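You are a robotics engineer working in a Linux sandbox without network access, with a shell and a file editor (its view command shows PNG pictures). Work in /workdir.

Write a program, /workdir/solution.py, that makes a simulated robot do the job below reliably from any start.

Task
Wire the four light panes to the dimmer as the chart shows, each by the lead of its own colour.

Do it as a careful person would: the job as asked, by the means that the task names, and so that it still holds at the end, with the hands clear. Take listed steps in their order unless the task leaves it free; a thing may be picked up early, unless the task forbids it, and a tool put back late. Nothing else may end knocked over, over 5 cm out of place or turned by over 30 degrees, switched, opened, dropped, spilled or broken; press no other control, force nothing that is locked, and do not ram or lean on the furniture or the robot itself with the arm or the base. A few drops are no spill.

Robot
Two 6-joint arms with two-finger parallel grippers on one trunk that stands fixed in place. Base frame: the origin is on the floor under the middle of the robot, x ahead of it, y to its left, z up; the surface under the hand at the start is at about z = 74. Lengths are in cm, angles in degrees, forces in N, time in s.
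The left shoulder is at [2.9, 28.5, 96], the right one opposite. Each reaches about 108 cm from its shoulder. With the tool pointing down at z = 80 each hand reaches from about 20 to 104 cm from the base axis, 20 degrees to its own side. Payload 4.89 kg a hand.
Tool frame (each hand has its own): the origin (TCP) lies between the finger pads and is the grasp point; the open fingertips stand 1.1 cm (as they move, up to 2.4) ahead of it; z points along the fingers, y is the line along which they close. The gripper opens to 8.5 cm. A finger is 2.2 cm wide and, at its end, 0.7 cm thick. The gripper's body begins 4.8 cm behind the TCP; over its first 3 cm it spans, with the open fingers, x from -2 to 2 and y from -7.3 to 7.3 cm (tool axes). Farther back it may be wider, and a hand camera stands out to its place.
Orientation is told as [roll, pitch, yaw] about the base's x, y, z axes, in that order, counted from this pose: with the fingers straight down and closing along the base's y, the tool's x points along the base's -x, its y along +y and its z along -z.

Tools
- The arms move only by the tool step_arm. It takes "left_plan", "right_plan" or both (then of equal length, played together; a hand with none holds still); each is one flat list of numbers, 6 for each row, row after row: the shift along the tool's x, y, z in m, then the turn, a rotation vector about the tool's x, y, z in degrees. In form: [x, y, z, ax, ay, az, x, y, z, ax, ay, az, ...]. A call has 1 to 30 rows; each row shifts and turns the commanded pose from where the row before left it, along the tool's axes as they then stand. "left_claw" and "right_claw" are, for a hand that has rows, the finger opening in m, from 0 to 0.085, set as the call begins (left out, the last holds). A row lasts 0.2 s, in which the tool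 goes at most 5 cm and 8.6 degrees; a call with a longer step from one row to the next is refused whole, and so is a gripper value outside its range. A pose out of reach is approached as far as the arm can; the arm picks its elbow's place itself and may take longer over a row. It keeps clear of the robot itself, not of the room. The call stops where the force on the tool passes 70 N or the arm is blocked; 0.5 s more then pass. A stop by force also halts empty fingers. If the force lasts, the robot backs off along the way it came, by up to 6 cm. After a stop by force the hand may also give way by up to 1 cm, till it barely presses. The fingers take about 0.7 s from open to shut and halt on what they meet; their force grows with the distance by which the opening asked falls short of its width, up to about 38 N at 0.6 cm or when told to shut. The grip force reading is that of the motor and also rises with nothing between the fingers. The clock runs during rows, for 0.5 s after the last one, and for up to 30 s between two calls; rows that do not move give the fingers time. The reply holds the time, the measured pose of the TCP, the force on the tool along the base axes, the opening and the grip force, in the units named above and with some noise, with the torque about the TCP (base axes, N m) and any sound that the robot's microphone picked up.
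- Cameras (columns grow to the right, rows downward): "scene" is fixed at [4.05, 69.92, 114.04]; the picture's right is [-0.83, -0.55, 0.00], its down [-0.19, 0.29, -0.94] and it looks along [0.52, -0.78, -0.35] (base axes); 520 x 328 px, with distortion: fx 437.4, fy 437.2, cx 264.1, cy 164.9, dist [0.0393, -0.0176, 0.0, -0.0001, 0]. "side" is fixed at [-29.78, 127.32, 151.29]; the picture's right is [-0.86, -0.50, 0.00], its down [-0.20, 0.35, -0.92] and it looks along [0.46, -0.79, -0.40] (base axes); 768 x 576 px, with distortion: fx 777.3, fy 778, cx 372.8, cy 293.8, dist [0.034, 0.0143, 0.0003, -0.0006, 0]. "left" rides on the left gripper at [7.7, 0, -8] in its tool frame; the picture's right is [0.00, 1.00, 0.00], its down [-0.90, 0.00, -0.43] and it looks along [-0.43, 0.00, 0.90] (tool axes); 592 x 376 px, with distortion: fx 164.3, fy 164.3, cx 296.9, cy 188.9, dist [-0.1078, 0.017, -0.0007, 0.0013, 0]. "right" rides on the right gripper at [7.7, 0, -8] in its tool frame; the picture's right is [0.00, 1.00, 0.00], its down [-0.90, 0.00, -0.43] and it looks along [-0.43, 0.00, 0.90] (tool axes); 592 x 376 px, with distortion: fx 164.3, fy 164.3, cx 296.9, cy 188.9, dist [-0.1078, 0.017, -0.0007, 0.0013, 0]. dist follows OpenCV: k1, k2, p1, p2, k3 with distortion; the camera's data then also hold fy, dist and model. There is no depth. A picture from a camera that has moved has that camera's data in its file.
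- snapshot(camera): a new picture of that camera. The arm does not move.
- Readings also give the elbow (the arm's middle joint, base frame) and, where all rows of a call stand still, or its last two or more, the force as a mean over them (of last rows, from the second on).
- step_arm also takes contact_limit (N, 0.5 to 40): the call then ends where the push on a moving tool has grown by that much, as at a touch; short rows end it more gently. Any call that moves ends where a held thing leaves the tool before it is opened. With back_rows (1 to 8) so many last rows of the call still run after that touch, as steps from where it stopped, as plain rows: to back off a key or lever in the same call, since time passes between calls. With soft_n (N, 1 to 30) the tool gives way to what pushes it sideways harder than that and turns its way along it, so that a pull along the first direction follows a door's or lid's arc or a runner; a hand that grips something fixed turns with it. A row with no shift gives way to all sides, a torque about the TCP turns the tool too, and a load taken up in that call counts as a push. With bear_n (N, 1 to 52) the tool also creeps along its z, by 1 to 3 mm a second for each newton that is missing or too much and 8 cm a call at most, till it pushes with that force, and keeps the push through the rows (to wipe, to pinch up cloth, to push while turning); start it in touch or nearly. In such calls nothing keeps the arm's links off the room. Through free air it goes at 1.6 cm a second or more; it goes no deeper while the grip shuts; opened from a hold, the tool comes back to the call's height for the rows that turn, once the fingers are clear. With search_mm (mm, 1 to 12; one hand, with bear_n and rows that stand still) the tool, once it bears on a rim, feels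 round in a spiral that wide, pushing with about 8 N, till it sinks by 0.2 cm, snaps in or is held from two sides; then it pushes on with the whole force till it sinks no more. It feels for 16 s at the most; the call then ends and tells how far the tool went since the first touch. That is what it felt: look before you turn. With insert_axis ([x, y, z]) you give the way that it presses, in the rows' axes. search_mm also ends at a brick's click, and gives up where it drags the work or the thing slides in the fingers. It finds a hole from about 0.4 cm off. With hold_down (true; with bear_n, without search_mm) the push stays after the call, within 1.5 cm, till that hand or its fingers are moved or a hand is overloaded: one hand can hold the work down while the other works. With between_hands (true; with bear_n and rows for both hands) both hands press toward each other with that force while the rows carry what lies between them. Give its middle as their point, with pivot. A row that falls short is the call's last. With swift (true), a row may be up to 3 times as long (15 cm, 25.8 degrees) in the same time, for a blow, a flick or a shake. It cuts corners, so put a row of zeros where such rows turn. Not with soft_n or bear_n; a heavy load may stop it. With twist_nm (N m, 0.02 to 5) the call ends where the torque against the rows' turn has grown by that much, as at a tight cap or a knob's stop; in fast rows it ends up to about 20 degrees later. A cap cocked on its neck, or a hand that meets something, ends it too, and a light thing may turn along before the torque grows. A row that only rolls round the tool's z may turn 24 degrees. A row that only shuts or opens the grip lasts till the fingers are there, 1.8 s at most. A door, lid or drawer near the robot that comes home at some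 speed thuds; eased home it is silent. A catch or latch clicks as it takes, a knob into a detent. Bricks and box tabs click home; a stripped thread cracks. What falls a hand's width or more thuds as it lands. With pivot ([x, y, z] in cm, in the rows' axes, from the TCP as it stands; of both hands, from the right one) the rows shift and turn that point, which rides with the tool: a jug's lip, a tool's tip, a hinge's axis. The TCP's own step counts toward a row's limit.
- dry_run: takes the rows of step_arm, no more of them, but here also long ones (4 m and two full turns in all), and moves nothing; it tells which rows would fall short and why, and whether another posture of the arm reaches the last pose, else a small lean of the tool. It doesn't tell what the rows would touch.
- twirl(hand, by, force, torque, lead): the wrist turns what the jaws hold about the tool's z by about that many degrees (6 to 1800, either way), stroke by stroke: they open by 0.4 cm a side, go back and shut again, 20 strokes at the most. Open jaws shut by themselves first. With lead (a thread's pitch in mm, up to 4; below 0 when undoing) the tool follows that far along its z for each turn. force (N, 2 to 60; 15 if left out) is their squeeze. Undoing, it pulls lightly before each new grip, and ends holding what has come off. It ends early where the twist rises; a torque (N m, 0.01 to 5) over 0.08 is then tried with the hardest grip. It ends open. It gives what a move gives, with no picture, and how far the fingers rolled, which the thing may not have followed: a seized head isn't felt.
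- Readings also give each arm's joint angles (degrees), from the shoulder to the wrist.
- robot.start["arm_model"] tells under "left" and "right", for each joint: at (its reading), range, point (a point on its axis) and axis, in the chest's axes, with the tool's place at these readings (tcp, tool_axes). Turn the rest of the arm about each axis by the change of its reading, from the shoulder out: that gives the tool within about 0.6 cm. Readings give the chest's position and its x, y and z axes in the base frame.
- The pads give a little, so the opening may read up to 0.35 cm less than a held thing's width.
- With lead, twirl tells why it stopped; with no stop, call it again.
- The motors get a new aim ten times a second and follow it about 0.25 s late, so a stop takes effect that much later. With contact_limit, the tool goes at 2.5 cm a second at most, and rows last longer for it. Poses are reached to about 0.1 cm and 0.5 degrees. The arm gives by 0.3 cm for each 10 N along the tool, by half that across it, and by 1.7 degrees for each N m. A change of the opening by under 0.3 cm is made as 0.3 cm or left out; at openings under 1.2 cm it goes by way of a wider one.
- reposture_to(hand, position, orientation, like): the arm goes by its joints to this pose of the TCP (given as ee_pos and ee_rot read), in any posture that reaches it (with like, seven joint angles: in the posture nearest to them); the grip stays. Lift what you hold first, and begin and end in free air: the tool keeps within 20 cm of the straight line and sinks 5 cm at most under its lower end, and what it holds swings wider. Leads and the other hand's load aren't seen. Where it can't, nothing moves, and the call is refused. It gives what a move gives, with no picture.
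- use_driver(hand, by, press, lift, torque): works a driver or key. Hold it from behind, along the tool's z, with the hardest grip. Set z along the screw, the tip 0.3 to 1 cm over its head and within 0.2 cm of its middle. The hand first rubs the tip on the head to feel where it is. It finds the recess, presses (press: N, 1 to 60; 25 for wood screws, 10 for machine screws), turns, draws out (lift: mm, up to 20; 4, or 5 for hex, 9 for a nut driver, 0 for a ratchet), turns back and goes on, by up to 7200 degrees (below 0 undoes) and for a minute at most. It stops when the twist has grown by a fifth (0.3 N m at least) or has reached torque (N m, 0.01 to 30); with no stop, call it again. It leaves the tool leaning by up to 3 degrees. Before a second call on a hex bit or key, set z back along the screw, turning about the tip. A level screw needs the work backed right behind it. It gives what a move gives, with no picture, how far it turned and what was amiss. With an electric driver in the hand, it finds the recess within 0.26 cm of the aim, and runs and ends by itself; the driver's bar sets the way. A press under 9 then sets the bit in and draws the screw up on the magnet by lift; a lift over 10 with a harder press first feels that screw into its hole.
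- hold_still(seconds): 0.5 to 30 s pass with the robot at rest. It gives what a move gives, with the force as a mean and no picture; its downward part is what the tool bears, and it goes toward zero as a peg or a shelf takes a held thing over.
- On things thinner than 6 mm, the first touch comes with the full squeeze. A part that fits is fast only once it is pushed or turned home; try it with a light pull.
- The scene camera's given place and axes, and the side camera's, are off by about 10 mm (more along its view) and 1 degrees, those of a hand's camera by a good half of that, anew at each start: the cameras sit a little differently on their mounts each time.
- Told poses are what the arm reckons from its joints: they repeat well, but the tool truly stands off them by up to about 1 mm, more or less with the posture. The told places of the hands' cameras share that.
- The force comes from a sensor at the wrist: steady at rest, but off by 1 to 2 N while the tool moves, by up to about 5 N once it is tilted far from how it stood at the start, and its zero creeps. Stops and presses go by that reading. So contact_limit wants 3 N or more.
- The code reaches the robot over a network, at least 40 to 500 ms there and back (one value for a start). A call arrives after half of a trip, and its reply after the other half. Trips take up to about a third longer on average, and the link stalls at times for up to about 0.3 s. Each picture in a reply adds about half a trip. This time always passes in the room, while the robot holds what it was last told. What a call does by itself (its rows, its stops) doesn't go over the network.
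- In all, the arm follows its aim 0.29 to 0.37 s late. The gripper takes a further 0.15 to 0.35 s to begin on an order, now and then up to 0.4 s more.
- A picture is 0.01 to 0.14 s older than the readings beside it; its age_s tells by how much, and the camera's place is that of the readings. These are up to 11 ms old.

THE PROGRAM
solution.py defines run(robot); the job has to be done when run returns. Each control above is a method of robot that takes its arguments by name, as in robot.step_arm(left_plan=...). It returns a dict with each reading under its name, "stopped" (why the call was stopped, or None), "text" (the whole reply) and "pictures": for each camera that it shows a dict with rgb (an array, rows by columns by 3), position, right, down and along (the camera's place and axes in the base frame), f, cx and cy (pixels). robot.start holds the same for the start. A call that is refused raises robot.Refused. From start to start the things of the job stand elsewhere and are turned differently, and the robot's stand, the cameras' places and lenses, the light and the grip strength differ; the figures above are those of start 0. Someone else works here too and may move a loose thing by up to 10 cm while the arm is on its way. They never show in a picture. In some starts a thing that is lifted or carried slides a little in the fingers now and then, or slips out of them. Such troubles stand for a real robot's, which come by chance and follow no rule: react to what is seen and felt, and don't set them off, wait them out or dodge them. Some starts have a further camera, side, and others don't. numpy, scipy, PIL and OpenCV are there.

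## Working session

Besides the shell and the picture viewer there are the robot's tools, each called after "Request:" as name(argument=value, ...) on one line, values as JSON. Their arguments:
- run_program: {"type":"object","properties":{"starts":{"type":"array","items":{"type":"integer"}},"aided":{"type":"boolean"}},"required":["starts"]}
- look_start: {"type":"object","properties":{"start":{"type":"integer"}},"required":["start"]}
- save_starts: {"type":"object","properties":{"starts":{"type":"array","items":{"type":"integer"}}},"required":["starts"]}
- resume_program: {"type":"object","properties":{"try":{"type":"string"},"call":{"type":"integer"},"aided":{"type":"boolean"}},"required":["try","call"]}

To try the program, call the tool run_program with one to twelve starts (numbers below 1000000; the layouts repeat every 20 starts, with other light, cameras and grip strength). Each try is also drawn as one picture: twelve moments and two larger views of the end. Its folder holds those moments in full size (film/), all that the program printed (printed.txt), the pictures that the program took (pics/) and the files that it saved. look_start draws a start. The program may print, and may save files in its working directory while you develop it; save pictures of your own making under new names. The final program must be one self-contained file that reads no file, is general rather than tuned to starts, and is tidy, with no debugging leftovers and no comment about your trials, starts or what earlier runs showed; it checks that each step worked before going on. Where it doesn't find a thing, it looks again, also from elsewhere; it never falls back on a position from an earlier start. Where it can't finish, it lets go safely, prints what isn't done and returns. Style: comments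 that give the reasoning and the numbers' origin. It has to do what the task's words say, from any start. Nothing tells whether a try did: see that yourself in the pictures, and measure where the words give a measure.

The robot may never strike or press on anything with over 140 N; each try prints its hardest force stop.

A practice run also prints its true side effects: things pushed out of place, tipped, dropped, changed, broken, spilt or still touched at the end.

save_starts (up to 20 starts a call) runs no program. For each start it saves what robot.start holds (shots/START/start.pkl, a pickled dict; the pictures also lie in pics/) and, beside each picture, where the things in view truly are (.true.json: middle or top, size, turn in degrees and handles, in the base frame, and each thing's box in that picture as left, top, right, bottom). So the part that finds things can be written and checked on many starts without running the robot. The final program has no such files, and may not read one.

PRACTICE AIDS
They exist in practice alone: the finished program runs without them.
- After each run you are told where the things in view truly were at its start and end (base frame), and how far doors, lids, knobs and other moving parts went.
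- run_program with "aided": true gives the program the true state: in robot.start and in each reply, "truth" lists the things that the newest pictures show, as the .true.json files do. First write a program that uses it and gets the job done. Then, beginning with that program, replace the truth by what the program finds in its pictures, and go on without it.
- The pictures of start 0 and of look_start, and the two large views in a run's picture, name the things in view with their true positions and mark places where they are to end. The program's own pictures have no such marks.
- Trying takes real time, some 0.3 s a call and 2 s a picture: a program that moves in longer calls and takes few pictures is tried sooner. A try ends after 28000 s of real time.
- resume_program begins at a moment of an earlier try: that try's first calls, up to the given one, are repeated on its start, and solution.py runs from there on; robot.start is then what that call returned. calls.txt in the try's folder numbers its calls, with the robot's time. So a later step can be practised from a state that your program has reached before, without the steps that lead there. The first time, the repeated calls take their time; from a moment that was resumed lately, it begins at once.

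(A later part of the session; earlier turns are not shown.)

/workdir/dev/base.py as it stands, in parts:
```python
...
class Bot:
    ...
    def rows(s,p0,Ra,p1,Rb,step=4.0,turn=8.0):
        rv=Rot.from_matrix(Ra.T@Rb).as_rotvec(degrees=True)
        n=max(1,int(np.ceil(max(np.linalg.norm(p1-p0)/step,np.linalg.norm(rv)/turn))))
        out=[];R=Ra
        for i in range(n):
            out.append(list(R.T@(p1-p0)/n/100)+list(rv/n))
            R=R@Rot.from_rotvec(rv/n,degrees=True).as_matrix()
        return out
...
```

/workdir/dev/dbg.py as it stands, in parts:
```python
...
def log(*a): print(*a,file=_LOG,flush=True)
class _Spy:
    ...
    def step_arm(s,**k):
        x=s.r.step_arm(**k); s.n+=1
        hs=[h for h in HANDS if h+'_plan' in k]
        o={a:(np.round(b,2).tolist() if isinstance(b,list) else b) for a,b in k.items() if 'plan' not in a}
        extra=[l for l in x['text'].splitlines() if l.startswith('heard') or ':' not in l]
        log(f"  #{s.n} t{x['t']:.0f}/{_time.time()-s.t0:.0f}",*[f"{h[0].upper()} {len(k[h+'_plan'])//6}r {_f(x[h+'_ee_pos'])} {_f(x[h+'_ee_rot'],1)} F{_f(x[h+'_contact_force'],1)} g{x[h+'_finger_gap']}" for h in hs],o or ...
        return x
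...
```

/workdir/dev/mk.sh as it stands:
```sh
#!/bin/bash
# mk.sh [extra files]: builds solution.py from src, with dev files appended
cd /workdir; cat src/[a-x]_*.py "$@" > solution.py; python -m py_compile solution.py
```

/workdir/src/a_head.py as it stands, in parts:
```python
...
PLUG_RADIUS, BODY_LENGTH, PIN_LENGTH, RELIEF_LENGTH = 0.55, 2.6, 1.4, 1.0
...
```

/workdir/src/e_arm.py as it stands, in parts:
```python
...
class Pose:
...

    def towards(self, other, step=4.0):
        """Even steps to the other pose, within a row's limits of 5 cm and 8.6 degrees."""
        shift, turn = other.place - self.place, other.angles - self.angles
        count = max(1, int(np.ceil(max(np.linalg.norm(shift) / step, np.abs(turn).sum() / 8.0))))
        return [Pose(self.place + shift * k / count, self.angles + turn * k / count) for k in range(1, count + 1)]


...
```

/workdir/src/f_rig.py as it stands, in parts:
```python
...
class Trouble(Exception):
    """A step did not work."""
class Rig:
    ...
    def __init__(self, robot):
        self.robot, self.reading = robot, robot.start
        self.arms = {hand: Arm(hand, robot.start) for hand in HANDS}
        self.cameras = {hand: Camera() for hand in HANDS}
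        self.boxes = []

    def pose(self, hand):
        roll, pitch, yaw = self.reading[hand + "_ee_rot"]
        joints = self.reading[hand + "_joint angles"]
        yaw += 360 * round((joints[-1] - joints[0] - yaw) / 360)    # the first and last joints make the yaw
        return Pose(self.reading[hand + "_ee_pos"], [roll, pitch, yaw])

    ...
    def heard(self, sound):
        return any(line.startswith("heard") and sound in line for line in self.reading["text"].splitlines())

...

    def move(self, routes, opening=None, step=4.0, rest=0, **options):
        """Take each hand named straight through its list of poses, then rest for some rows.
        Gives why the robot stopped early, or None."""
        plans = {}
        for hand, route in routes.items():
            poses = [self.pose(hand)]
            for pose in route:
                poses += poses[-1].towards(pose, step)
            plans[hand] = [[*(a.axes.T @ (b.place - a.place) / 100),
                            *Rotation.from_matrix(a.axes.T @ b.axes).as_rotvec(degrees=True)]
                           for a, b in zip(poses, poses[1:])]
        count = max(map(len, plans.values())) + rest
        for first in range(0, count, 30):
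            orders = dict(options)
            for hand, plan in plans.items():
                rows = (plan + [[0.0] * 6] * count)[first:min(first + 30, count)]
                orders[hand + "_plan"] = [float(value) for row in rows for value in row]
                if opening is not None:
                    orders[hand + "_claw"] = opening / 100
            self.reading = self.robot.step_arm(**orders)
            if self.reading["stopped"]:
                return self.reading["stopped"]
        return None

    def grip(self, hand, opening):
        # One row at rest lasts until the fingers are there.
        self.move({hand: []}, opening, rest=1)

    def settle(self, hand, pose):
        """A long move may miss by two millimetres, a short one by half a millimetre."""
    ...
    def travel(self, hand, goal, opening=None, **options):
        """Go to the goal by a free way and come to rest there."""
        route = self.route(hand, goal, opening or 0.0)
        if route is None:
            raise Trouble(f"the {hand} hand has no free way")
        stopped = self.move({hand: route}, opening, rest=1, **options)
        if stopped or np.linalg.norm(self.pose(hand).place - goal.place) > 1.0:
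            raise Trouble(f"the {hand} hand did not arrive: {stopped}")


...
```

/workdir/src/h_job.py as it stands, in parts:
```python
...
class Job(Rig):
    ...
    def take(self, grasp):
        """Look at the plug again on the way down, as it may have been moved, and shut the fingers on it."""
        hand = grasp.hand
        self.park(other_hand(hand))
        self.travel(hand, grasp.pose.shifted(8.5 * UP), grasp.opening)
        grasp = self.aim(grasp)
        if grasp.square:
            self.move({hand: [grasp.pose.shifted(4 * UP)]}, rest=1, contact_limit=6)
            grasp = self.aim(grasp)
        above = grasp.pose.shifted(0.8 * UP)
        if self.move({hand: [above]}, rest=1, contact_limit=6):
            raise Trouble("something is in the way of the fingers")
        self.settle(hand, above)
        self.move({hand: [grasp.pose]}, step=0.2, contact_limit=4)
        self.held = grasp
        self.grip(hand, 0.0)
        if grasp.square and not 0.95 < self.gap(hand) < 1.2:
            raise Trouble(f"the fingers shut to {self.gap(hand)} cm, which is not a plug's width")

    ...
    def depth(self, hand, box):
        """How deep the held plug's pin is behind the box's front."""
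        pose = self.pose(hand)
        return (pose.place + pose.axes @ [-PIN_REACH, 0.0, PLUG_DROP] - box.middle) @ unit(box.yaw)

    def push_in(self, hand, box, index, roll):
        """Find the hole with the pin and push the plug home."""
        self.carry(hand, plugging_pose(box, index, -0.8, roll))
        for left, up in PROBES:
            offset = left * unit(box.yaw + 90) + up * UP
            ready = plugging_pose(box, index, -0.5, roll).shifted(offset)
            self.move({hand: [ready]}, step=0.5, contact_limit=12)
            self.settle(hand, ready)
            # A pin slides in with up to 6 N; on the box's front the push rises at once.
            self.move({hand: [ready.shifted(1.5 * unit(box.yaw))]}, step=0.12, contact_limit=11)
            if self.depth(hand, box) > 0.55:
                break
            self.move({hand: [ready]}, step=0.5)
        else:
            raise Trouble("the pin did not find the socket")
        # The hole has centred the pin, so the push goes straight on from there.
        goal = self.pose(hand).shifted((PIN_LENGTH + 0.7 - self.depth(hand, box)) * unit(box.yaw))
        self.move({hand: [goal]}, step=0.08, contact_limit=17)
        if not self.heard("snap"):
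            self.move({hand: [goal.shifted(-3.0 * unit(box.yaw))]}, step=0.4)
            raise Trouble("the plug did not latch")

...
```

View /workdir/runs/010_start0/film.png

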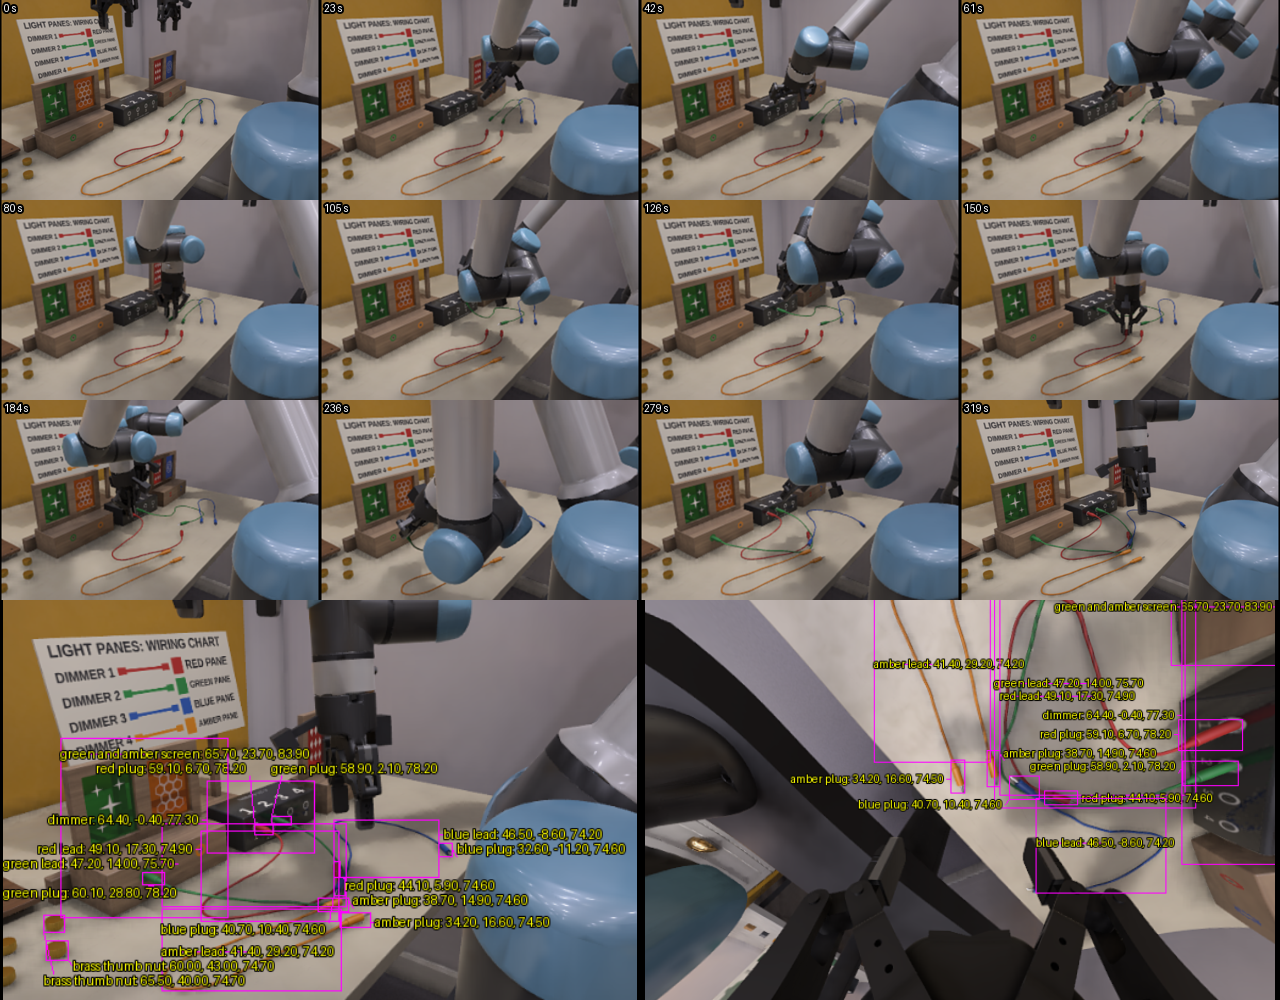

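```bash
cd /workdir; python - <<'EOF'
import re
p='src/f_rig.py'; s=open(p).read()
s=s.replace('''        yaw += 360 * round((joints[-1] - joints[0] - yaw) / 360)    # the first and last joints make the yaw
''','''        # The first and last joints make the yaw; the two arms are mirror images.
        yaw += 360 * round((self.arms[hand].side * (joints[-1] - joints[0]) - yaw) / 360)
''')
old=s[s.index('    def move(self'):s.index('    def grip(self')]
new='''    def move(self, routes, opening=None, step=4.0, rest=0, **options):
        """Take each hand named straight through its list of poses, then rest for some rows.
        Gives why the robot stopped early, or None."""
        paths = {}
        for hand, route in routes.items():
            paths[hand] = [self.pose(hand)]
            for pose in route:
                paths[hand] += paths[hand][-1].towards(pose, step)
        count = max(map(len, paths.values())) - 1 + rest
        for first in range(0, count, 30):
            orders = dict(options)
            parts = {hand: (path + path[-1:] * count)[first:min(first + 30, count) + 1] for hand, path in paths.items()}
            for hand, part in parts.items():
                orders[hand + "_plan"] = [value for a, b in zip(part, part[1:]) for value in a.row_to(b)]
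                if opening is not None:
                    orders[hand + "_claw"] = opening / 100
            try:
                self.reading = self.robot.step_arm(**orders)
            except self.robot.Refused as refusal:
                raise Trouble(f"a move was refused: {refusal}") from refusal
            self.popped |= self.heard("pop")
            if self.reading["stopped"]:
                return self.reading["stopped"]
            # A load bends the arm by up to 2 cm; more than that means that it could not follow.
            if not all(self.pose(hand).is_near(part[-1], 3.0) for hand, part in parts.items()):
                return "the arm fell short"
        return None

'''
s=s.replace(old,new)
s=s.replace('''        if stopped or np.linalg.norm(self.pose(hand).place - goal.place) > 1.0:
''','''        if stopped or not self.pose(hand).is_near(goal, 1.0):
''')
s=s.replace('''        self.boxes = []

    def pose''','''        self.boxes = []
        self.popped = False     # whether a plug has been heard to leave its latch

    def pose''')
open(p,'w').write(s)
p='src/e_arm.py'; s=open(p).read()
s=s.replace('''    def towards(self, other''','''    def is_near(self, other, distance):
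        return np.linalg.norm(other.place - self.place) < distance and np.abs(other.angles - self.angles).max() < 6

    def row_to(self, other):
        """The row of step_arm that leads to the other pose."""
        turn = Rotation.from_matrix(self.axes.T @ other.axes).as_rotvec(degrees=True)
        return (self.axes.T @ (other.place - self.place) / 100).tolist() + turn.tolist()

    def towards(self, other''')
open(p,'w').write(s)
p='src/h_job.py'; s=open(p).read()
s=s.replace('''        self.move({hand: [grasp.pose]}, step=0.2, contact_limit=4)
        self.held = grasp
''','''        self.move({hand: [grasp.pose]}, step=0.2, contact_limit=4)
        if not self.pose(hand).is_near(grasp.pose, 0.4):
            raise Trouble("the fingers did not get down to the plug")
        self.held = grasp
''')
s=s.replace("(PIN_LENGTH + 0.7 - self.depth(hand, box))","(PIN_LENGTH + 1.1 - self.depth(hand, box))")
open(p,'w').write(s)
EOF
dev/mk.sh dev/dbg.py
```

```text
(no output)
```

Request:
run_program(starts=[0,1,2,3])

```text
start 0: the program ran to its end; ended at 872 s after 375 calls; force stops 1, the hardest at 70 N; side effects: none; picture: runs/011_start0/film.png
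truly, at the start (base frame, cm): green lead middle [50.3, -19.3, 74.3]; green plug middle [45.2, -5.6, 74.5], turned -157.0 degrees; green plug middle [50.0, -4.9, 74.5], turned -173.0 degrees; amber lead middle [41.4, 29.2, 74.2]; amber plug middle [34.2, 16.6, 74.5], turned -8.0 degrees; amber plug middle [38.7, 14.9, 74.5], turned -16.0 degrees; red lead middle [43.6, 16.9, 74.2]; red plug middle [41.2, 2.5, 74.5], turned 38.0 degrees; red plug middle [45.4, 4.8, 74.5], turned 40.0 degrees; blue lead middle [44.3, -23.5, 74.3]; blue plug middle [35.6, -11.8, 74.5], turned 27.0 degrees; blue plug middle [40.0, -9.7, 74.5], turned 25.0 degrees; red and blue screen middle [64.3, -23.9, 83.9], turned -85.0 degrees; green and amber screen middle [65.6, 23.7, 83.9], turned -90.0 degrees; dimmer middle [64.1, -0.5, 77.3], turned -91.0 degrees; wiring chart middle [84.9, 5.3, 91.3], turned -87.0 degrees
truly, at the end (base frame, cm): green lead middle [46.9, 15.6, 75.6]; green plug middle [60.3, 28.8, 78.2], turned -16.0 degrees; green plug middle [58.8, 2.0, 78.2], turned -90.0 degrees; amber lead middle [47.0, 5.3, 75.9]; amber plug middle [58.5, -7.2, 78.2], turned -104.0 degrees; amber plug middle [60.3, 18.6, 78.2], turned 97.0 degrees; red lead middle [46.8, -4.0, 75.8]; red plug middle [58.5, -19.4, 78.2], turned -85.0 degrees; red plug middle [58.9, 6.6, 78.2], turned 89.0 degrees; blue lead middle [55.2, -18.2, 76.0]; blue plug middle [58.6, -2.6, 78.2], turned -90.0 degrees; blue plug middle [59.6, -29.6, 78.2], turned -84.0 degrees; red and blue screen middle [64.7, -23.9, 83.9], turned -84.0 degrees; green and amber screen middle [65.9, 23.7, 83.9], turned -90.0 degrees; dimmer middle [64.3, -0.5, 77.3], turned -92.0 degrees; brass thumb nut middle [60.0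, 43.0, 74.7], turned 90.0 degrees
#279 push_in: the plug did not latch
open 0
calls 375 real 790

start 1: the program ran to its end; ended at 1063 s after 439 calls; force stops 0; side effects: lp green lead b is still touched; picture: runs/011_start1/film.png
truly, at the start (base frame, cm): green lead middle [42.3, -21.2, 74.3]; green plug middle [45.2, -7.3, 74.5], turned 158.0 degrees; green plug middle [50.0, -8.4, 74.5], turned -15.0 degrees; amber lead middle [25.0, 18.3, 74.1]; amber plug middle [29.0, 4.3, 74.5], turned -155.0 degrees; amber plug middle [33.3, 6.4, 74.5], turned -155.0 degrees; red lead middle [44.5, 23.8, 74.2]; red plug middle [43.1, 9.3, 74.5], turned 18.0 degrees; red plug middle [47.9, 9.6, 74.5], turned 9.0 degrees; blue lead middle [38.0, -16.1, 74.3]; blue plug middle [35.1, -1.9, 74.5], turned -178.0 degrees; blue plug middle [39.8, -1.6, 74.5], turned -177.0 degrees; red and blue screen middle [58.4, -23.3, 83.9], turned -85.0 degrees; green and amber screen middle [60.1, 23.0, 83.9], turned -95.0 degrees; brass thumb nut middle [60.5, 40.0, 74.7], turned 90.0 degrees; dimmer middle [59.9, -0.2, 77.3], turned -89.0 degrees
truly, at the end (base frame, cm): green lead middle [47.5, -7.8, 75.2]; green plug middle [54.4, 2.1, 78.2], turned -89.0 degrees; green plug middle [41.4, 5.1, 74.6], turned 14.0 degrees; amber lead middle [49.0, 7.0, 75.8]; amber plug middle [54.4, 18.4, 78.2], turned 88.0 degrees; amber plug middle [54.5, -7.1, 78.2], turned -91.0 degrees; red lead middle [41.3, 15.6, 75.0]; red plug middle [54.4, 6.7, 78.2], turned 92.0 degrees; red plug middle [45.7, 9.3, 74.6], turned -5.0 degrees; blue lead middle [41.7, -12.0, 74.9]; blue plug middle [33.7, -1.0, 74.6], turned -3.0 degrees; blue plug middle [54.5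, -2.5, 78.2], turned 88.0 degrees; dimmer middle [60.1, -0.1, 77.3], turned -89.0 degrees; green and amber screen middle [60.3, 23.1, 83.9], turned -94.0 degrees; red and blue screen middle [58.4, -23.3, 83.9], turned -85.0 degrees; wiring chart middle [79.7, 3.8, 91.3], turned -97.0 degrees
#54 hold_box: the box's top is not where it was expected
#85 carry: the left hand did not arrive: stopped in row 11 (left hand): the force on the tool changed by as much as was asked; the commanded pose now 
#143 hold_box: the box's top is not where it was expected
#165 carry: the right hand has no free way
#236 carry: the right hand has no free way
#343 carry: the right hand has no free way
#364 carry: the right hand has no free way
#418 carry: the left hand has no free way
#439 carry: the left hand has no free way
Not done: the left hand has no free way
open 3
calls 439 real 824

start 2: the program ran to its end; ended at 1115 s after 498 calls; force stops 0; side effects: lp amber lead is still touched; picture: runs/011_start2/film.png
truly, at the start (base frame, cm): green lead middle [43.0, -26.3, 74.3]; green plug middle [46.3, -12.1, 74.5], turned 158.0 degrees; green plug middle [50.7, -13.9, 74.5], turned 156.0 degrees; amber lead middle [37.0, 20.1, 74.3]; amber plug middle [28.5, 8.0, 74.5], turned 155.0 degrees; amber plug middle [33.2, 6.2, 74.5], turned 159.0 degrees; red lead middle [42.8, 15.1, 74.2]; red plug middle [40.5, 0.8, 74.5], turned 4.0 degrees; red plug middle [45.3, 0.7, 74.5], turned 10.0 degrees; blue lead middle [39.9, -23.7, 74.3]; blue plug middle [29.9, -13.0, 74.5], turned 34.0 degrees; blue plug middle [34.0, -10.4, 74.5], turned 34.0 degrees; green and amber screen middle [56.0, 24.8, 83.9], turned -100.0 degrees; red and blue screen middle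 [61.0, -24.0, 83.9], turned -90.0 degrees; brass thumb nut middle [60.5, 40.0, 74.7], turned 90.0 degrees; wiring chart middle [77.0, 8.6, 91.3], turned -91.0 degrees
truly, at the end (base frame, cm): green lead middle [35.0, 2.3, 75.5]; green plug middle [39.0, -13.6, 74.6], turned -157.0 degrees; green plug middle [52.1, 3.1, 78.2], turned -83.0 degrees; amber lead middle [36.1, -2.9, 75.0]; amber plug middle [51.8, -6.1, 78.1], turned -178.0 degrees; amber plug middle [40.6, -6.3, 74.5], turned -3.0 degrees; red lead middle [41.4, -5.5, 75.7]; red plug middle [55.5, -18.9, 78.2], turned 94.0 degrees; red plug middle [52.3, 7.7, 78.2], turned 88.0 degrees; blue lead middle [44.6, -15.5, 76.4]; blue plug middle [30.6, -12.2, 74.6], turned 33.0 degrees; blue plug middle [52.0, -1.5, 78.2], turned 87.0 degrees; dimmer middle [57.6, 0.6, 77.3], turned -92.0 degrees; red and blue screen middle [61.1, -24.0, 83.9], turned -90.0 degrees; green and amber screen middle [56.4, 24.5, 83.9], turned -96.0 degrees; wiring chart middle [77.0, 8.6, 91.3], turned -91.0 degrees
#82 carry: the left hand has no free way
#135 carry: the left hand has no free way
#192 hold_box: the box's top is not where it was expected
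#250 hold_box: the box's top is not where it was expected
#276 hold_box: the box's top is not where it was expected
#330 carry: the right hand has no free way
#351 carry: the right hand has no free way
#371 carry: the left hand did not arrive: stopped in row 6 (left hand): the force on the tool changed by as much as was asked; the commanded pose now 
#498 take: the fingers did not get down to the plug
Not done: the fingers did not get down to the plug
open 3
calls 498 real 917

start 3: the program ran to its end; ended at 922 s after 448 calls; force stops 2, the hardest at 70 N; side effects: lp green lead a is still touched; picture: runs/011_start3/film.png
truly, at the start (base frame, cm): green lead middle [41.9, -18.9, 74.2]; green plug middle [40.2, -4.4, 74.5], turned 143.0 degrees; green plug middle [45.0, -4.6, 74.5], turned 2.0 degrees; amber lead middle [38.5, 22.4, 74.3]; amber plug middle [31.2, 9.6, 74.5], turned 151.0 degrees; amber plug middle [36.2, 8.2, 74.5], turned 162.0 degrees; red lead middle [46.1, 24.7, 74.2]; red plug middle [43.2, 10.6, 74.5], turned 3.0 degrees; red plug middle [47.9, 10.2, 74.5], turned 2.0 degrees; blue lead middle [31.6, -25.6, 74.2]; blue plug middle [31.0, -11.1, 74.5], turned 144.0 degrees; blue plug middle [35.8, -11.7, 74.5], turned -4.0 degrees; green and amber screen middle [57.7, 23.8, 83.9], turned -96.0 degrees; red and blue screen middle [58.2, -24.3, 83.9], turned -88.0 degrees; brass thumb nut middle [60.5, 40.0, 74.7], turned 90.0 degrees; dimmer middle [58.5, -0.4, 77.3], turned -92.0 degrees
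truly, at the end (base frame, cm): green lead middle [39.3, -5.8, 74.9]; green plug middle [35.8, 7.9, 74.6], turned 169.0 degrees; green plug middle [53.2, 2.1, 78.2], turned 86.0 degrees; amber lead middle [44.9, 8.8, 76.0]; amber plug middle [52.0, 19.2, 78.2], turned -96.0 degrees; amber plug middle [52.8, -7.1, 78.2], turned -93.0 degrees; red lead middle [40.6, -6.2, 75.6]; red plug middle [52.8, -19.3, 78.2], turned -91.0 degrees; red plug middle [53.4, 6.7, 78.2], turned 92.0 degrees; blue lead middle [33.7, -3.4, 75.3]; blue plug middle [53.0, -2.5, 78.2], turned 86.0 degrees; blue plug middle [35.2, -17.3, 74.6], turned -115.0 degrees; dimmer middle [58.7, -0.4, 77.3], turned -93.0 degrees; green and amber screen middle [58.0, 23.8, 83.9], turned -94.0 degrees; red and blue screen middle [58.5, -24.3, 83.9], turned -89.0 degrees; brass thumb nut middle [55.0, 43.0, 74.7], turned 90.0 degrees
#147 carry: the left hand has no free way
#283 carry: the right hand has no free way
#304 carry: the right hand has no free way
#325 carry: the right hand has no free way
#346 carry: the right hand has no free way
#367 carry: the right hand has no free way
#388 carry: the right hand has no free way
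#427 carry: the left hand has no free way
#448 carry: the left hand has no free way
Not done: the left hand has no free way
open 2
calls 448 real 729
```

```bash
cd /workdir; cat > dev/ctx.sh <<'EOF'
#!/bin/bash
# ctx.sh run call [before] [after]
f=runs/$1/log.txt; n=$(grep -n "^  #$2 " $f | head -1 | cut -d: -f1); b=${3:-6}; a=${4:-2}
sed -n "$((n-b>1?n-b:1)),$((n+a))p" $f | sed -e 's/stopped in row/row/; s/the force on the tool changed by as much as was asked.\{0,8\}/limit/; s/contact_limit/cl/; s/0.022000000000000002/.022/' | cut -c1-210; echo
EOF
chmod +x dev/ctx.sh; grep -n "70 N\|passed" runs/011_start*/log.txt | cut -c1-260; dev/ctx.sh 011_start0 279 12 6; dev/ctx.sh 011_start1 54 6 3; dev/ctx.sh 011_start1 85 8 3;  dev/ctx.sh 011_start1 165 5 3
```

```text
runs/011_start0/log.txt:128:  #96 t189/136 L 22r [58.43,6.94,80.10] [-11.7,1.0,-1.3] F[-0.8,1.9,0.6] g1.08 {'contact_limit': 17} STOP stopped in row 17 (right hand): the force on the tool passed its limit at 70 N (the readin heard: snap
runs/011_start3/log.txt:174:  #127 t259/200 L 21r [52.35,-19.38,80.10] [0.3,0.7,1.7] F[-1.6,1.5,1.9] g1.08 {'contact_limit': 17} STOP stopped in row 17 (right hand): the force on the tool passed its limit at 70 N (the readin heard: snap
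runs/011_start3/log.txt:349:  #245 t526/430 R 22r [51.44,19.25,80.05] [-0.5,0.4,-5.8] F[2.6,-2.2,0.5] g1.08 {'contact_limit': 17} STOP stopped in row 18 (left hand): the force on the tool passed its limit at 70 N (the reading heard: snap
  #268 t602/547 L 7r [61.12,-18.28,82.94] [-27.1,2.2,36.9] F[-0.6,0.9,-0.5] g0.0 {'cl': 4} STOP row 6 (left hand): limit
  #269 t604/549 L 5r [61.06,-18.27,82.91] [-28.0,1.5,36.8] F[-8.9,6.9,41.9] g0.0 {'bear_n': 45.0, 'hold_down': True, 'insert_axis': [-0.04, 0.45, 0.89]} 
  #270 t608/553 R 4r [53.85,-32.45,84.89] [-0.4,-44.9,5.3] F[-1.2,-1.9,-0.1] g1.08 {'cl': 7} 
  #271 snap right
> push_in (right Box(red [59.69,-24.24,78.27] 5.0 []) 1 -0.00)
  #272 t612/560 R 10r [56.40,-29.57,80.24] [0.1,-0.1,5.0] F[-0.6,-0.2,0.1] g1.08 {'cl': 7} 
  #273 t614/561 R 1r [56.77,-29.63,80.23] [0.1,-0.1,5.0] F[-0.8,-0.6,-0.2] g1.08 {'cl': 12} 
  #274 t617/565 R 12r [57.72,-29.55,80.22] [0.0,0.4,5.0] F[-3.3,-0.4,1.5] g1.08 {'cl': 11} STOP row 12 (right hand): limit
  #275 t618/566 R 3r [56.71,-29.62,80.21] [0.2,-0.1,5.0] F[0.0,0.5,-0.2] g1.08  
  #276 t619/567 R 1r [56.70,-29.59,80.45] [0.2,-0.2,5.0] F[-0.2,-0.3,0.0] g1.08 {'cl': 12} 
  #277 t622/572 R 13r [57.94,-29.54,80.43] [-0.6,0.2,4.9] F[-5.0,-1.6,1.4] g1.08 {'cl': 11} 
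  #278 t625/575 R 22r [58.33,-29.56,80.38] [-0.5,0.5,4.8] F[-3.3,-0.5,-0.5] g1.08 {'cl': 17} STOP row 12 (right hand): limit
  #279 t627/578 R 5r [56.75,-29.56,80.50] [-0.2,0.0,4.8] F[-0.4,0.1,-0.1] g1.08  
! TROUBLE in push_in : the plug did not latch
! TROUBLE in plug_in : the plug did not latch
  #280 t628/579 L 3r [61.25,-18.35,84.27] [-26.5,2.1,36.9] F[0.4,0.7,-0.9] g0.0  
  #281 t633/583 L 20r [35.89,35.73,113.96] [-0.1,0.0,0.0] F[-0.3,-0.5,-0.1] g0.0  
> put_down ()
< free_spot [30.84,10.23,76.47][0,0,112] 

> plug_in (Box(white [55.40,-0.26,78.30] 1.2 []) 1)
  #51 t108/60 L 20r [44.25,5.32,85.02] [0.2,-45.2,1.0] F[-3.6,3.6,-0.1] g1.08 {'cl': 7} 
  #52 snap left
< follow_box True Box(white [55.41,-0.25,78.26] 1.1 [])
> hold_box (right [57.07,-7.62,82.60][33,-7,-36])
  #53 t114/66 R 14r [57.24,-7.88,85.53] [32.9,-6.9,-36.3] F[1.2,-0.5,0.1] g0.0 {'right_claw': 0.0} 
  #54 t115/67 R 1r [57.22,-7.82,85.40] [33.1,-7.1,-36.4] F[-0.5,0.3,0.4] g0.0 {'cl': 5} STOP row 1 (right hand): limit
! TROUBLE in hold_box : the box's top is not where it was expected
! TROUBLE in plug_in : the box's top is not where it was expected
  #55 t117/68 R 3r [57.23,-7.83,89.44] [33.0,-7.0,-36.3] F[0.9,0.2,0.1] g0.0  

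> hold_box (right [59.99,-3.28,83.01][0,0,1])
  #79 t180/108 R 19r [60.08,-3.42,86.06] [-0.1,0.0,0.6] F[-0.1,0.8,0.8] g0.0 {'right_claw': 0.0} 
  #80 t182/109 R 1r [60.08,-3.25,83.78] [-0.1,0.0,1.1] F[0.3,0.3,0.5] g0.0 {'cl': 5} 
  #81 t184/110 R 7r [60.06,-3.25,82.99] [-0.1,0.0,1.1] F[-0.3,0.3,1.3] g0.0 {'cl': 4} STOP row 6 (right hand): limit
  #82 t186/111 R 5r [60.06,-3.24,82.98] [0.0,-0.1,1.1] F[-10.6,-6.2,44.8] g0.0 {'bear_n': 45.0, 'hold_down': True, 'insert_axis': [-0.0, -0.0, 1.0]} 
  #83 t190/115 L 4r [48.85,9.02,84.97] [-0.3,-45.2,1.3] F[-3.8,4.0,0.5] g1.08 {'cl': 7} 
  #84 snap left
> push_in (left Box(white [55.42,-0.24,78.25] 1.1 []) 0 -12.00)
  #85 t194/120 L 12r [51.53,6.95,83.01] [-11.8,0.1,1.1] F[0.9,0.4,-0.1] g1.08 {'cl': 7} STOP row 11 (left hand): limit
! TROUBLE in carry : the left hand did not arrive: row 11 (left hand): limitmmanded pose now lies on the row's line, as far along as the tool got
! TROUBLE in push_in : the left hand did not arrive: row 11 (left hand): limitmmanded pose now lies on the row's line, as far along as the tool got
! TROUBLE in plug_in : the left hand did not arrive: row 11 (left hand): limitmmanded pose now lies on the row's line, as far along as the tool got

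  #161 t389/275 R 3r [34.57,-1.86,80.46] [0.1,-0.2,78.0] F[-0.1,0.7,0.9] g2.23 {'cl': 6} 
  #162 snap right
< aim Grasp(right blue [34.58,-1.53] h78 s0.96 sq=True cord=0.03 [34.53,-1.78,76.47] [0,0,78] o2.2) 
  #163 t392/276 R 2r [34.50,-1.79,77.33] [0.1,-0.2,78.0] F[0.6,0.8,0.8] g2.23 {'cl': 6} 
  #164 t394/277 R 5r [34.53,-1.77,76.47] [0.1,0.3,78.0] F[0.6,0.4,0.6] g2.23 {'cl': 4} 
  #165 t396/278 R 1r [34.54,-1.77,76.47] [0.1,0.3,78.0] F[0.5,0.5,0.7] g1.08 {'right_claw': 0.0} 
> plug_in (Box(red [53.92,-23.65,78.23] 4.4 []) 1)
! TROUBLE in carry : the right hand has no free way
! TROUBLE in plug_in : the right hand has no free way
```

View /workdir/runs/011_start0/film.png

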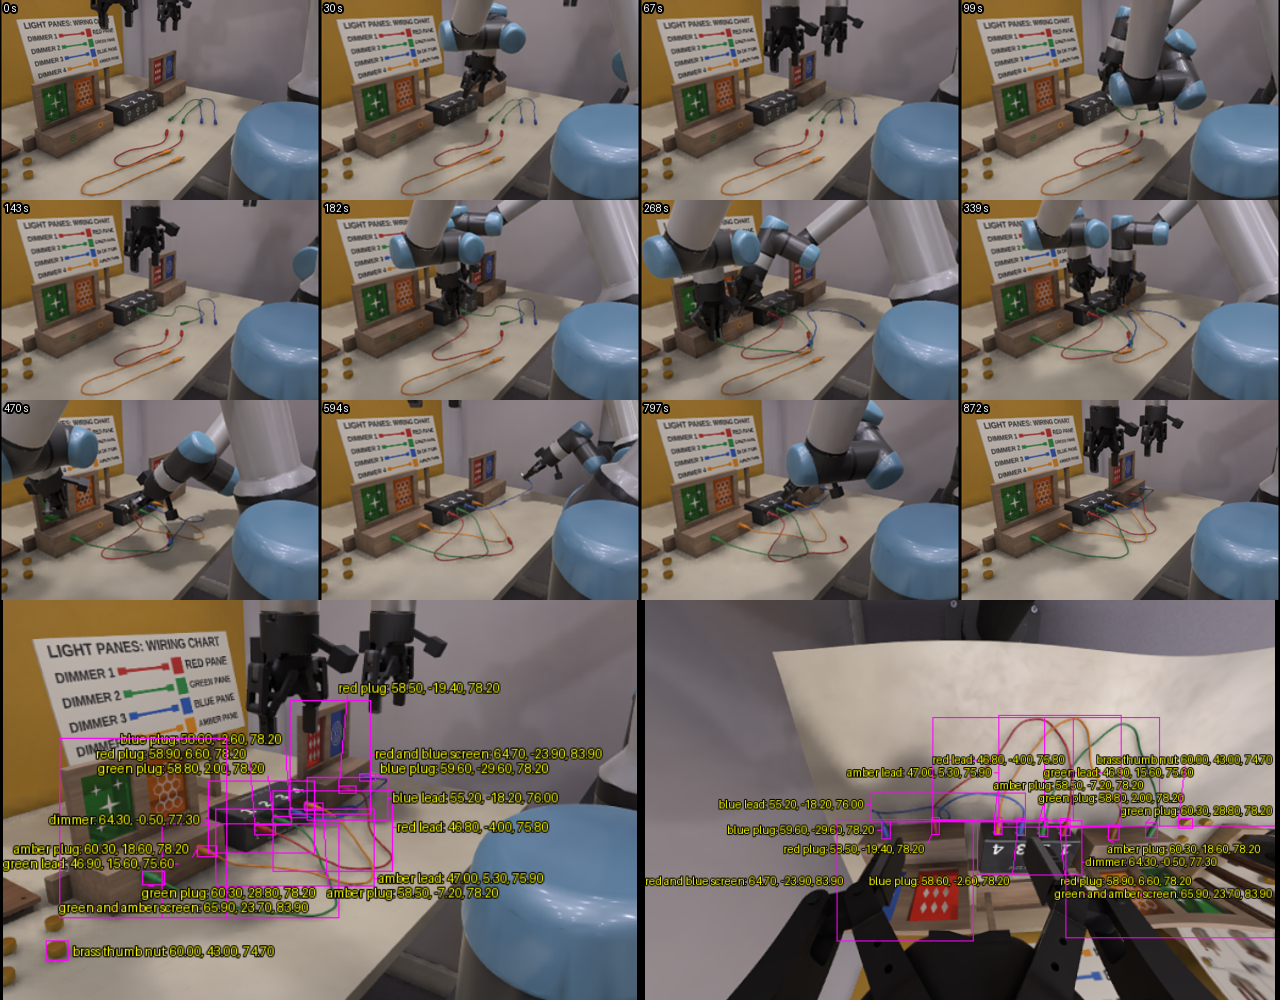

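```bash
cd /workdir; dev/ctx.sh 011_start1 143 4 1; dev/ctx.sh 011_start2 82 0 3; dev/ctx.sh 011_start2 192 4 1;  dev/ctx.sh 011_start2 250 4 1; dev/ctx.sh 011_start2 276 4 1; dev/ctx.sh 011_start2 371 3 1; dev/ctx.sh 011_start2 498 12 1; dev/ctx.sh 011_start3 147 0 3; dev/ctx.sh 011_start3 283 0 3;dev/ctx.sh 011_start3 427 0 3
```

```text
  #141 snap left
< follow_box True Box(white [55.44,-0.25,78.27] 1.1 [2])
> hold_box (right [57.09,-7.62,82.61][33,-7,-36])
  #142 t342/241 R 14r [57.17,-7.50,85.67] [32.8,-6.8,-36.2] F[1.5,-0.5,0.1] g0.0 {'right_claw': 0.0} 
  #143 t344/242 R 1r [57.17,-7.50,85.44] [32.9,-7.0,-36.3] F[-0.5,-0.5,0.7] g0.0 {'cl': 5} STOP row 1 (right hand): limit
! TROUBLE in hold_box : the box's top is not where it was expected

  #82 t158/105 L 1r [46.43,-4.15,76.48] [0.0,0.3,-7.6] F[-0.2,0.6,0.6] g1.07 {'left_claw': 0.0} 
> plug_in (Box(green [51.59,25.56,78.24] -9.6 []) 0)
! TROUBLE in carry : the left hand has no free way
! TROUBLE in plug_in : the left hand has no free way

  #190 snap right
< follow_box True Box(white [53.13,0.79,78.27] -2.7 [1, 0])
> hold_box (left [55.00,8.10,82.62][-33,-7,35])
  #191 t406/352 L 14r [54.77,8.26,85.86] [-32.7,-7.7,34.5] F[-1.3,4.1,7.4] g0.0 {'left_claw': 0.0} 
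  #192 t407/354 L 1r [54.79,8.03,85.07] [-32.3,-7.2,34.5] F[0.9,-1.1,-2.9] g0.0 {'cl': 5} STOP row 1 (left hand): limit
! TROUBLE in hold_box : the box's top is not where it was expected

  #248 snap right
< follow_box True Box(white [53.13,0.79,78.27] -2.5 [1, 0, 3])
> hold_box (left [54.97,8.11,82.61][-33,-7,35])
  #249 t548/473 L 14r [54.87,8.16,85.77] [-33.0,-6.9,35.0] F[-0.2,3.0,1.8] g0.0 {'left_claw': 0.0} 
  #250 t550/474 L 1r [54.86,8.06,84.62] [-32.5,-7.1,34.6] F[-0.2,-0.5,-2.7] g0.0 {'cl': 5} STOP row 1 (left hand): limit
! TROUBLE in hold_box : the box's top is not where it was expected

  #274 snap right
< follow_box True Box(white [53.15,0.76,78.27] -2.5 [1, 0, 3])
> hold_box (left [54.99,8.08,82.61][-33,-7,35])
  #275 t614/524 L 14r [55.02,8.28,85.74] [-32.9,-7.3,35.0] F[-1.4,3.7,2.2] g0.0 {'left_claw': 0.0} 
  #276 t616/525 L 1r [55.01,8.24,85.62] [-32.9,-7.2,35.1] F[-0.2,0.5,-4.3] g0.0 {'cl': 5} STOP row 1 (left hand): limit
! TROUBLE in hold_box : the box's top is not where it was expected

  #370 t833/703 L 1r [38.43,-6.05,76.49] [-0.3,0.2,-52.4] F[0.6,1.1,-0.5] g0.32 {'left_claw': 0.0} 
> put_down ()
< free_spot [35.34,-9.04,76.47][0,0,-52] 
  #371 t839/715 L 8r [35.55,-9.06,84.86] [0.1,-0.2,-52.8] F[5.1,-1.6,-3.0] g0.32 {'cl': 7} STOP row 6 (left hand): limit
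! TROUBLE in carry : the left hand did not arrive: row 6 (left hand): limitmmanded pose now lies on the row's line, as far along as the tool got

< loose_plugs ((Plug(blue [30.66,-12.43,74.55] h123 s0.96) V)) 
< choose Grasp(right amber [40.58,-6.12] h-93 s0.92 sq=True cord=0.00 [40.59,-5.87,76.47] [0,0,-93] o2.2) 
> take (Grasp(right amber [40.58,-6.12] h-93 s0.92 sq=True cord=0.00 [40.59,-5.87,76.47] [0,0,-93] o2.2))
  #491 t1104/909 L 10r [36.10,36.84,113.98] [0.0,0.0,-0.2] F[1.0,1.0,-0.6] g8.53  
  #492 t1107/910 R 14r [40.58,-5.85,85.00] [-0.3,-0.1,-93.2] F[0.2,1.3,0.8] g2.2 {'right_claw': .022} 
  #493 snap right
< aim Grasp(right amber [40.43,-6.17] h-92 s0.86 sq=True cord=1.09 [40.43,-5.92,76.47] [0,0,-92] o2.2) 
  #494 t1110/911 R 3r [40.43,-5.94,80.47] [0.0,0.2,-91.2] F[0.5,1.1,0.8] g2.2 {'cl': 6} 
  #495 snap right
< aim Grasp(right amber [40.48,-6.12] h-92 s0.97 sq=True cord=0.04 [40.48,-5.87,76.47] [0,0,-92] o2.2) 
  #496 t1113/914 R 2r [40.55,-5.82,77.41] [0.4,-0.1,-91.5] F[1.6,1.1,4.4] g2.23 {'cl': 6} 
  #497 t1114/915 R 2r [40.55,-5.91,77.30] [0.0,0.0,-91.5] F[2.7,1.5,5.1] g2.23 {'cl': 8} 
  #498 t1115/917 R 5r [40.63,-5.87,77.05] [0.4,0.0,-91.5] F[2.0,1.2,3.7] g2.23 {'cl': 4} STOP row 5 (right hand): limit
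! TROUBLE in take : the fingers did not get down to the plug

  #147 t293/218 L 1r [39.42,-3.65,76.44] [0.3,0.2,60.0] F[0.3,0.0,0.2] g1.08 {'left_claw': 0.0} 
> plug_in (Box(green [53.05,24.19,78.26] -5.9 []) 0)
! TROUBLE in carry : the left hand has no free way
! TROUBLE in plug_in : the left hand has no free way

  #283 t600/486 R 1r [35.67,-16.23,76.50] [0.1,0.2,55.5] F[0.8,-0.6,0.8] g1.08 {'right_claw': 0.0} 
> plug_in (Box(red [53.70,-24.35,78.27] 1.8 [0]) 1)
! TROUBLE in carry : the right hand has no free way
! TROUBLE in plug_in : the right hand has no free way

  #427 t880/698 L 1r [35.75,4.55,76.44] [0.2,0.1,79.1] F[-0.2,-0.2,-0.1] g1.08 {'left_claw': 0.0} 
> plug_in (Box(green [53.25,24.16,78.27] -5.5 [1]) 0)
! TROUBLE in carry : the left hand has no free way
! TROUBLE in plug_in : the left hand has no free way
```

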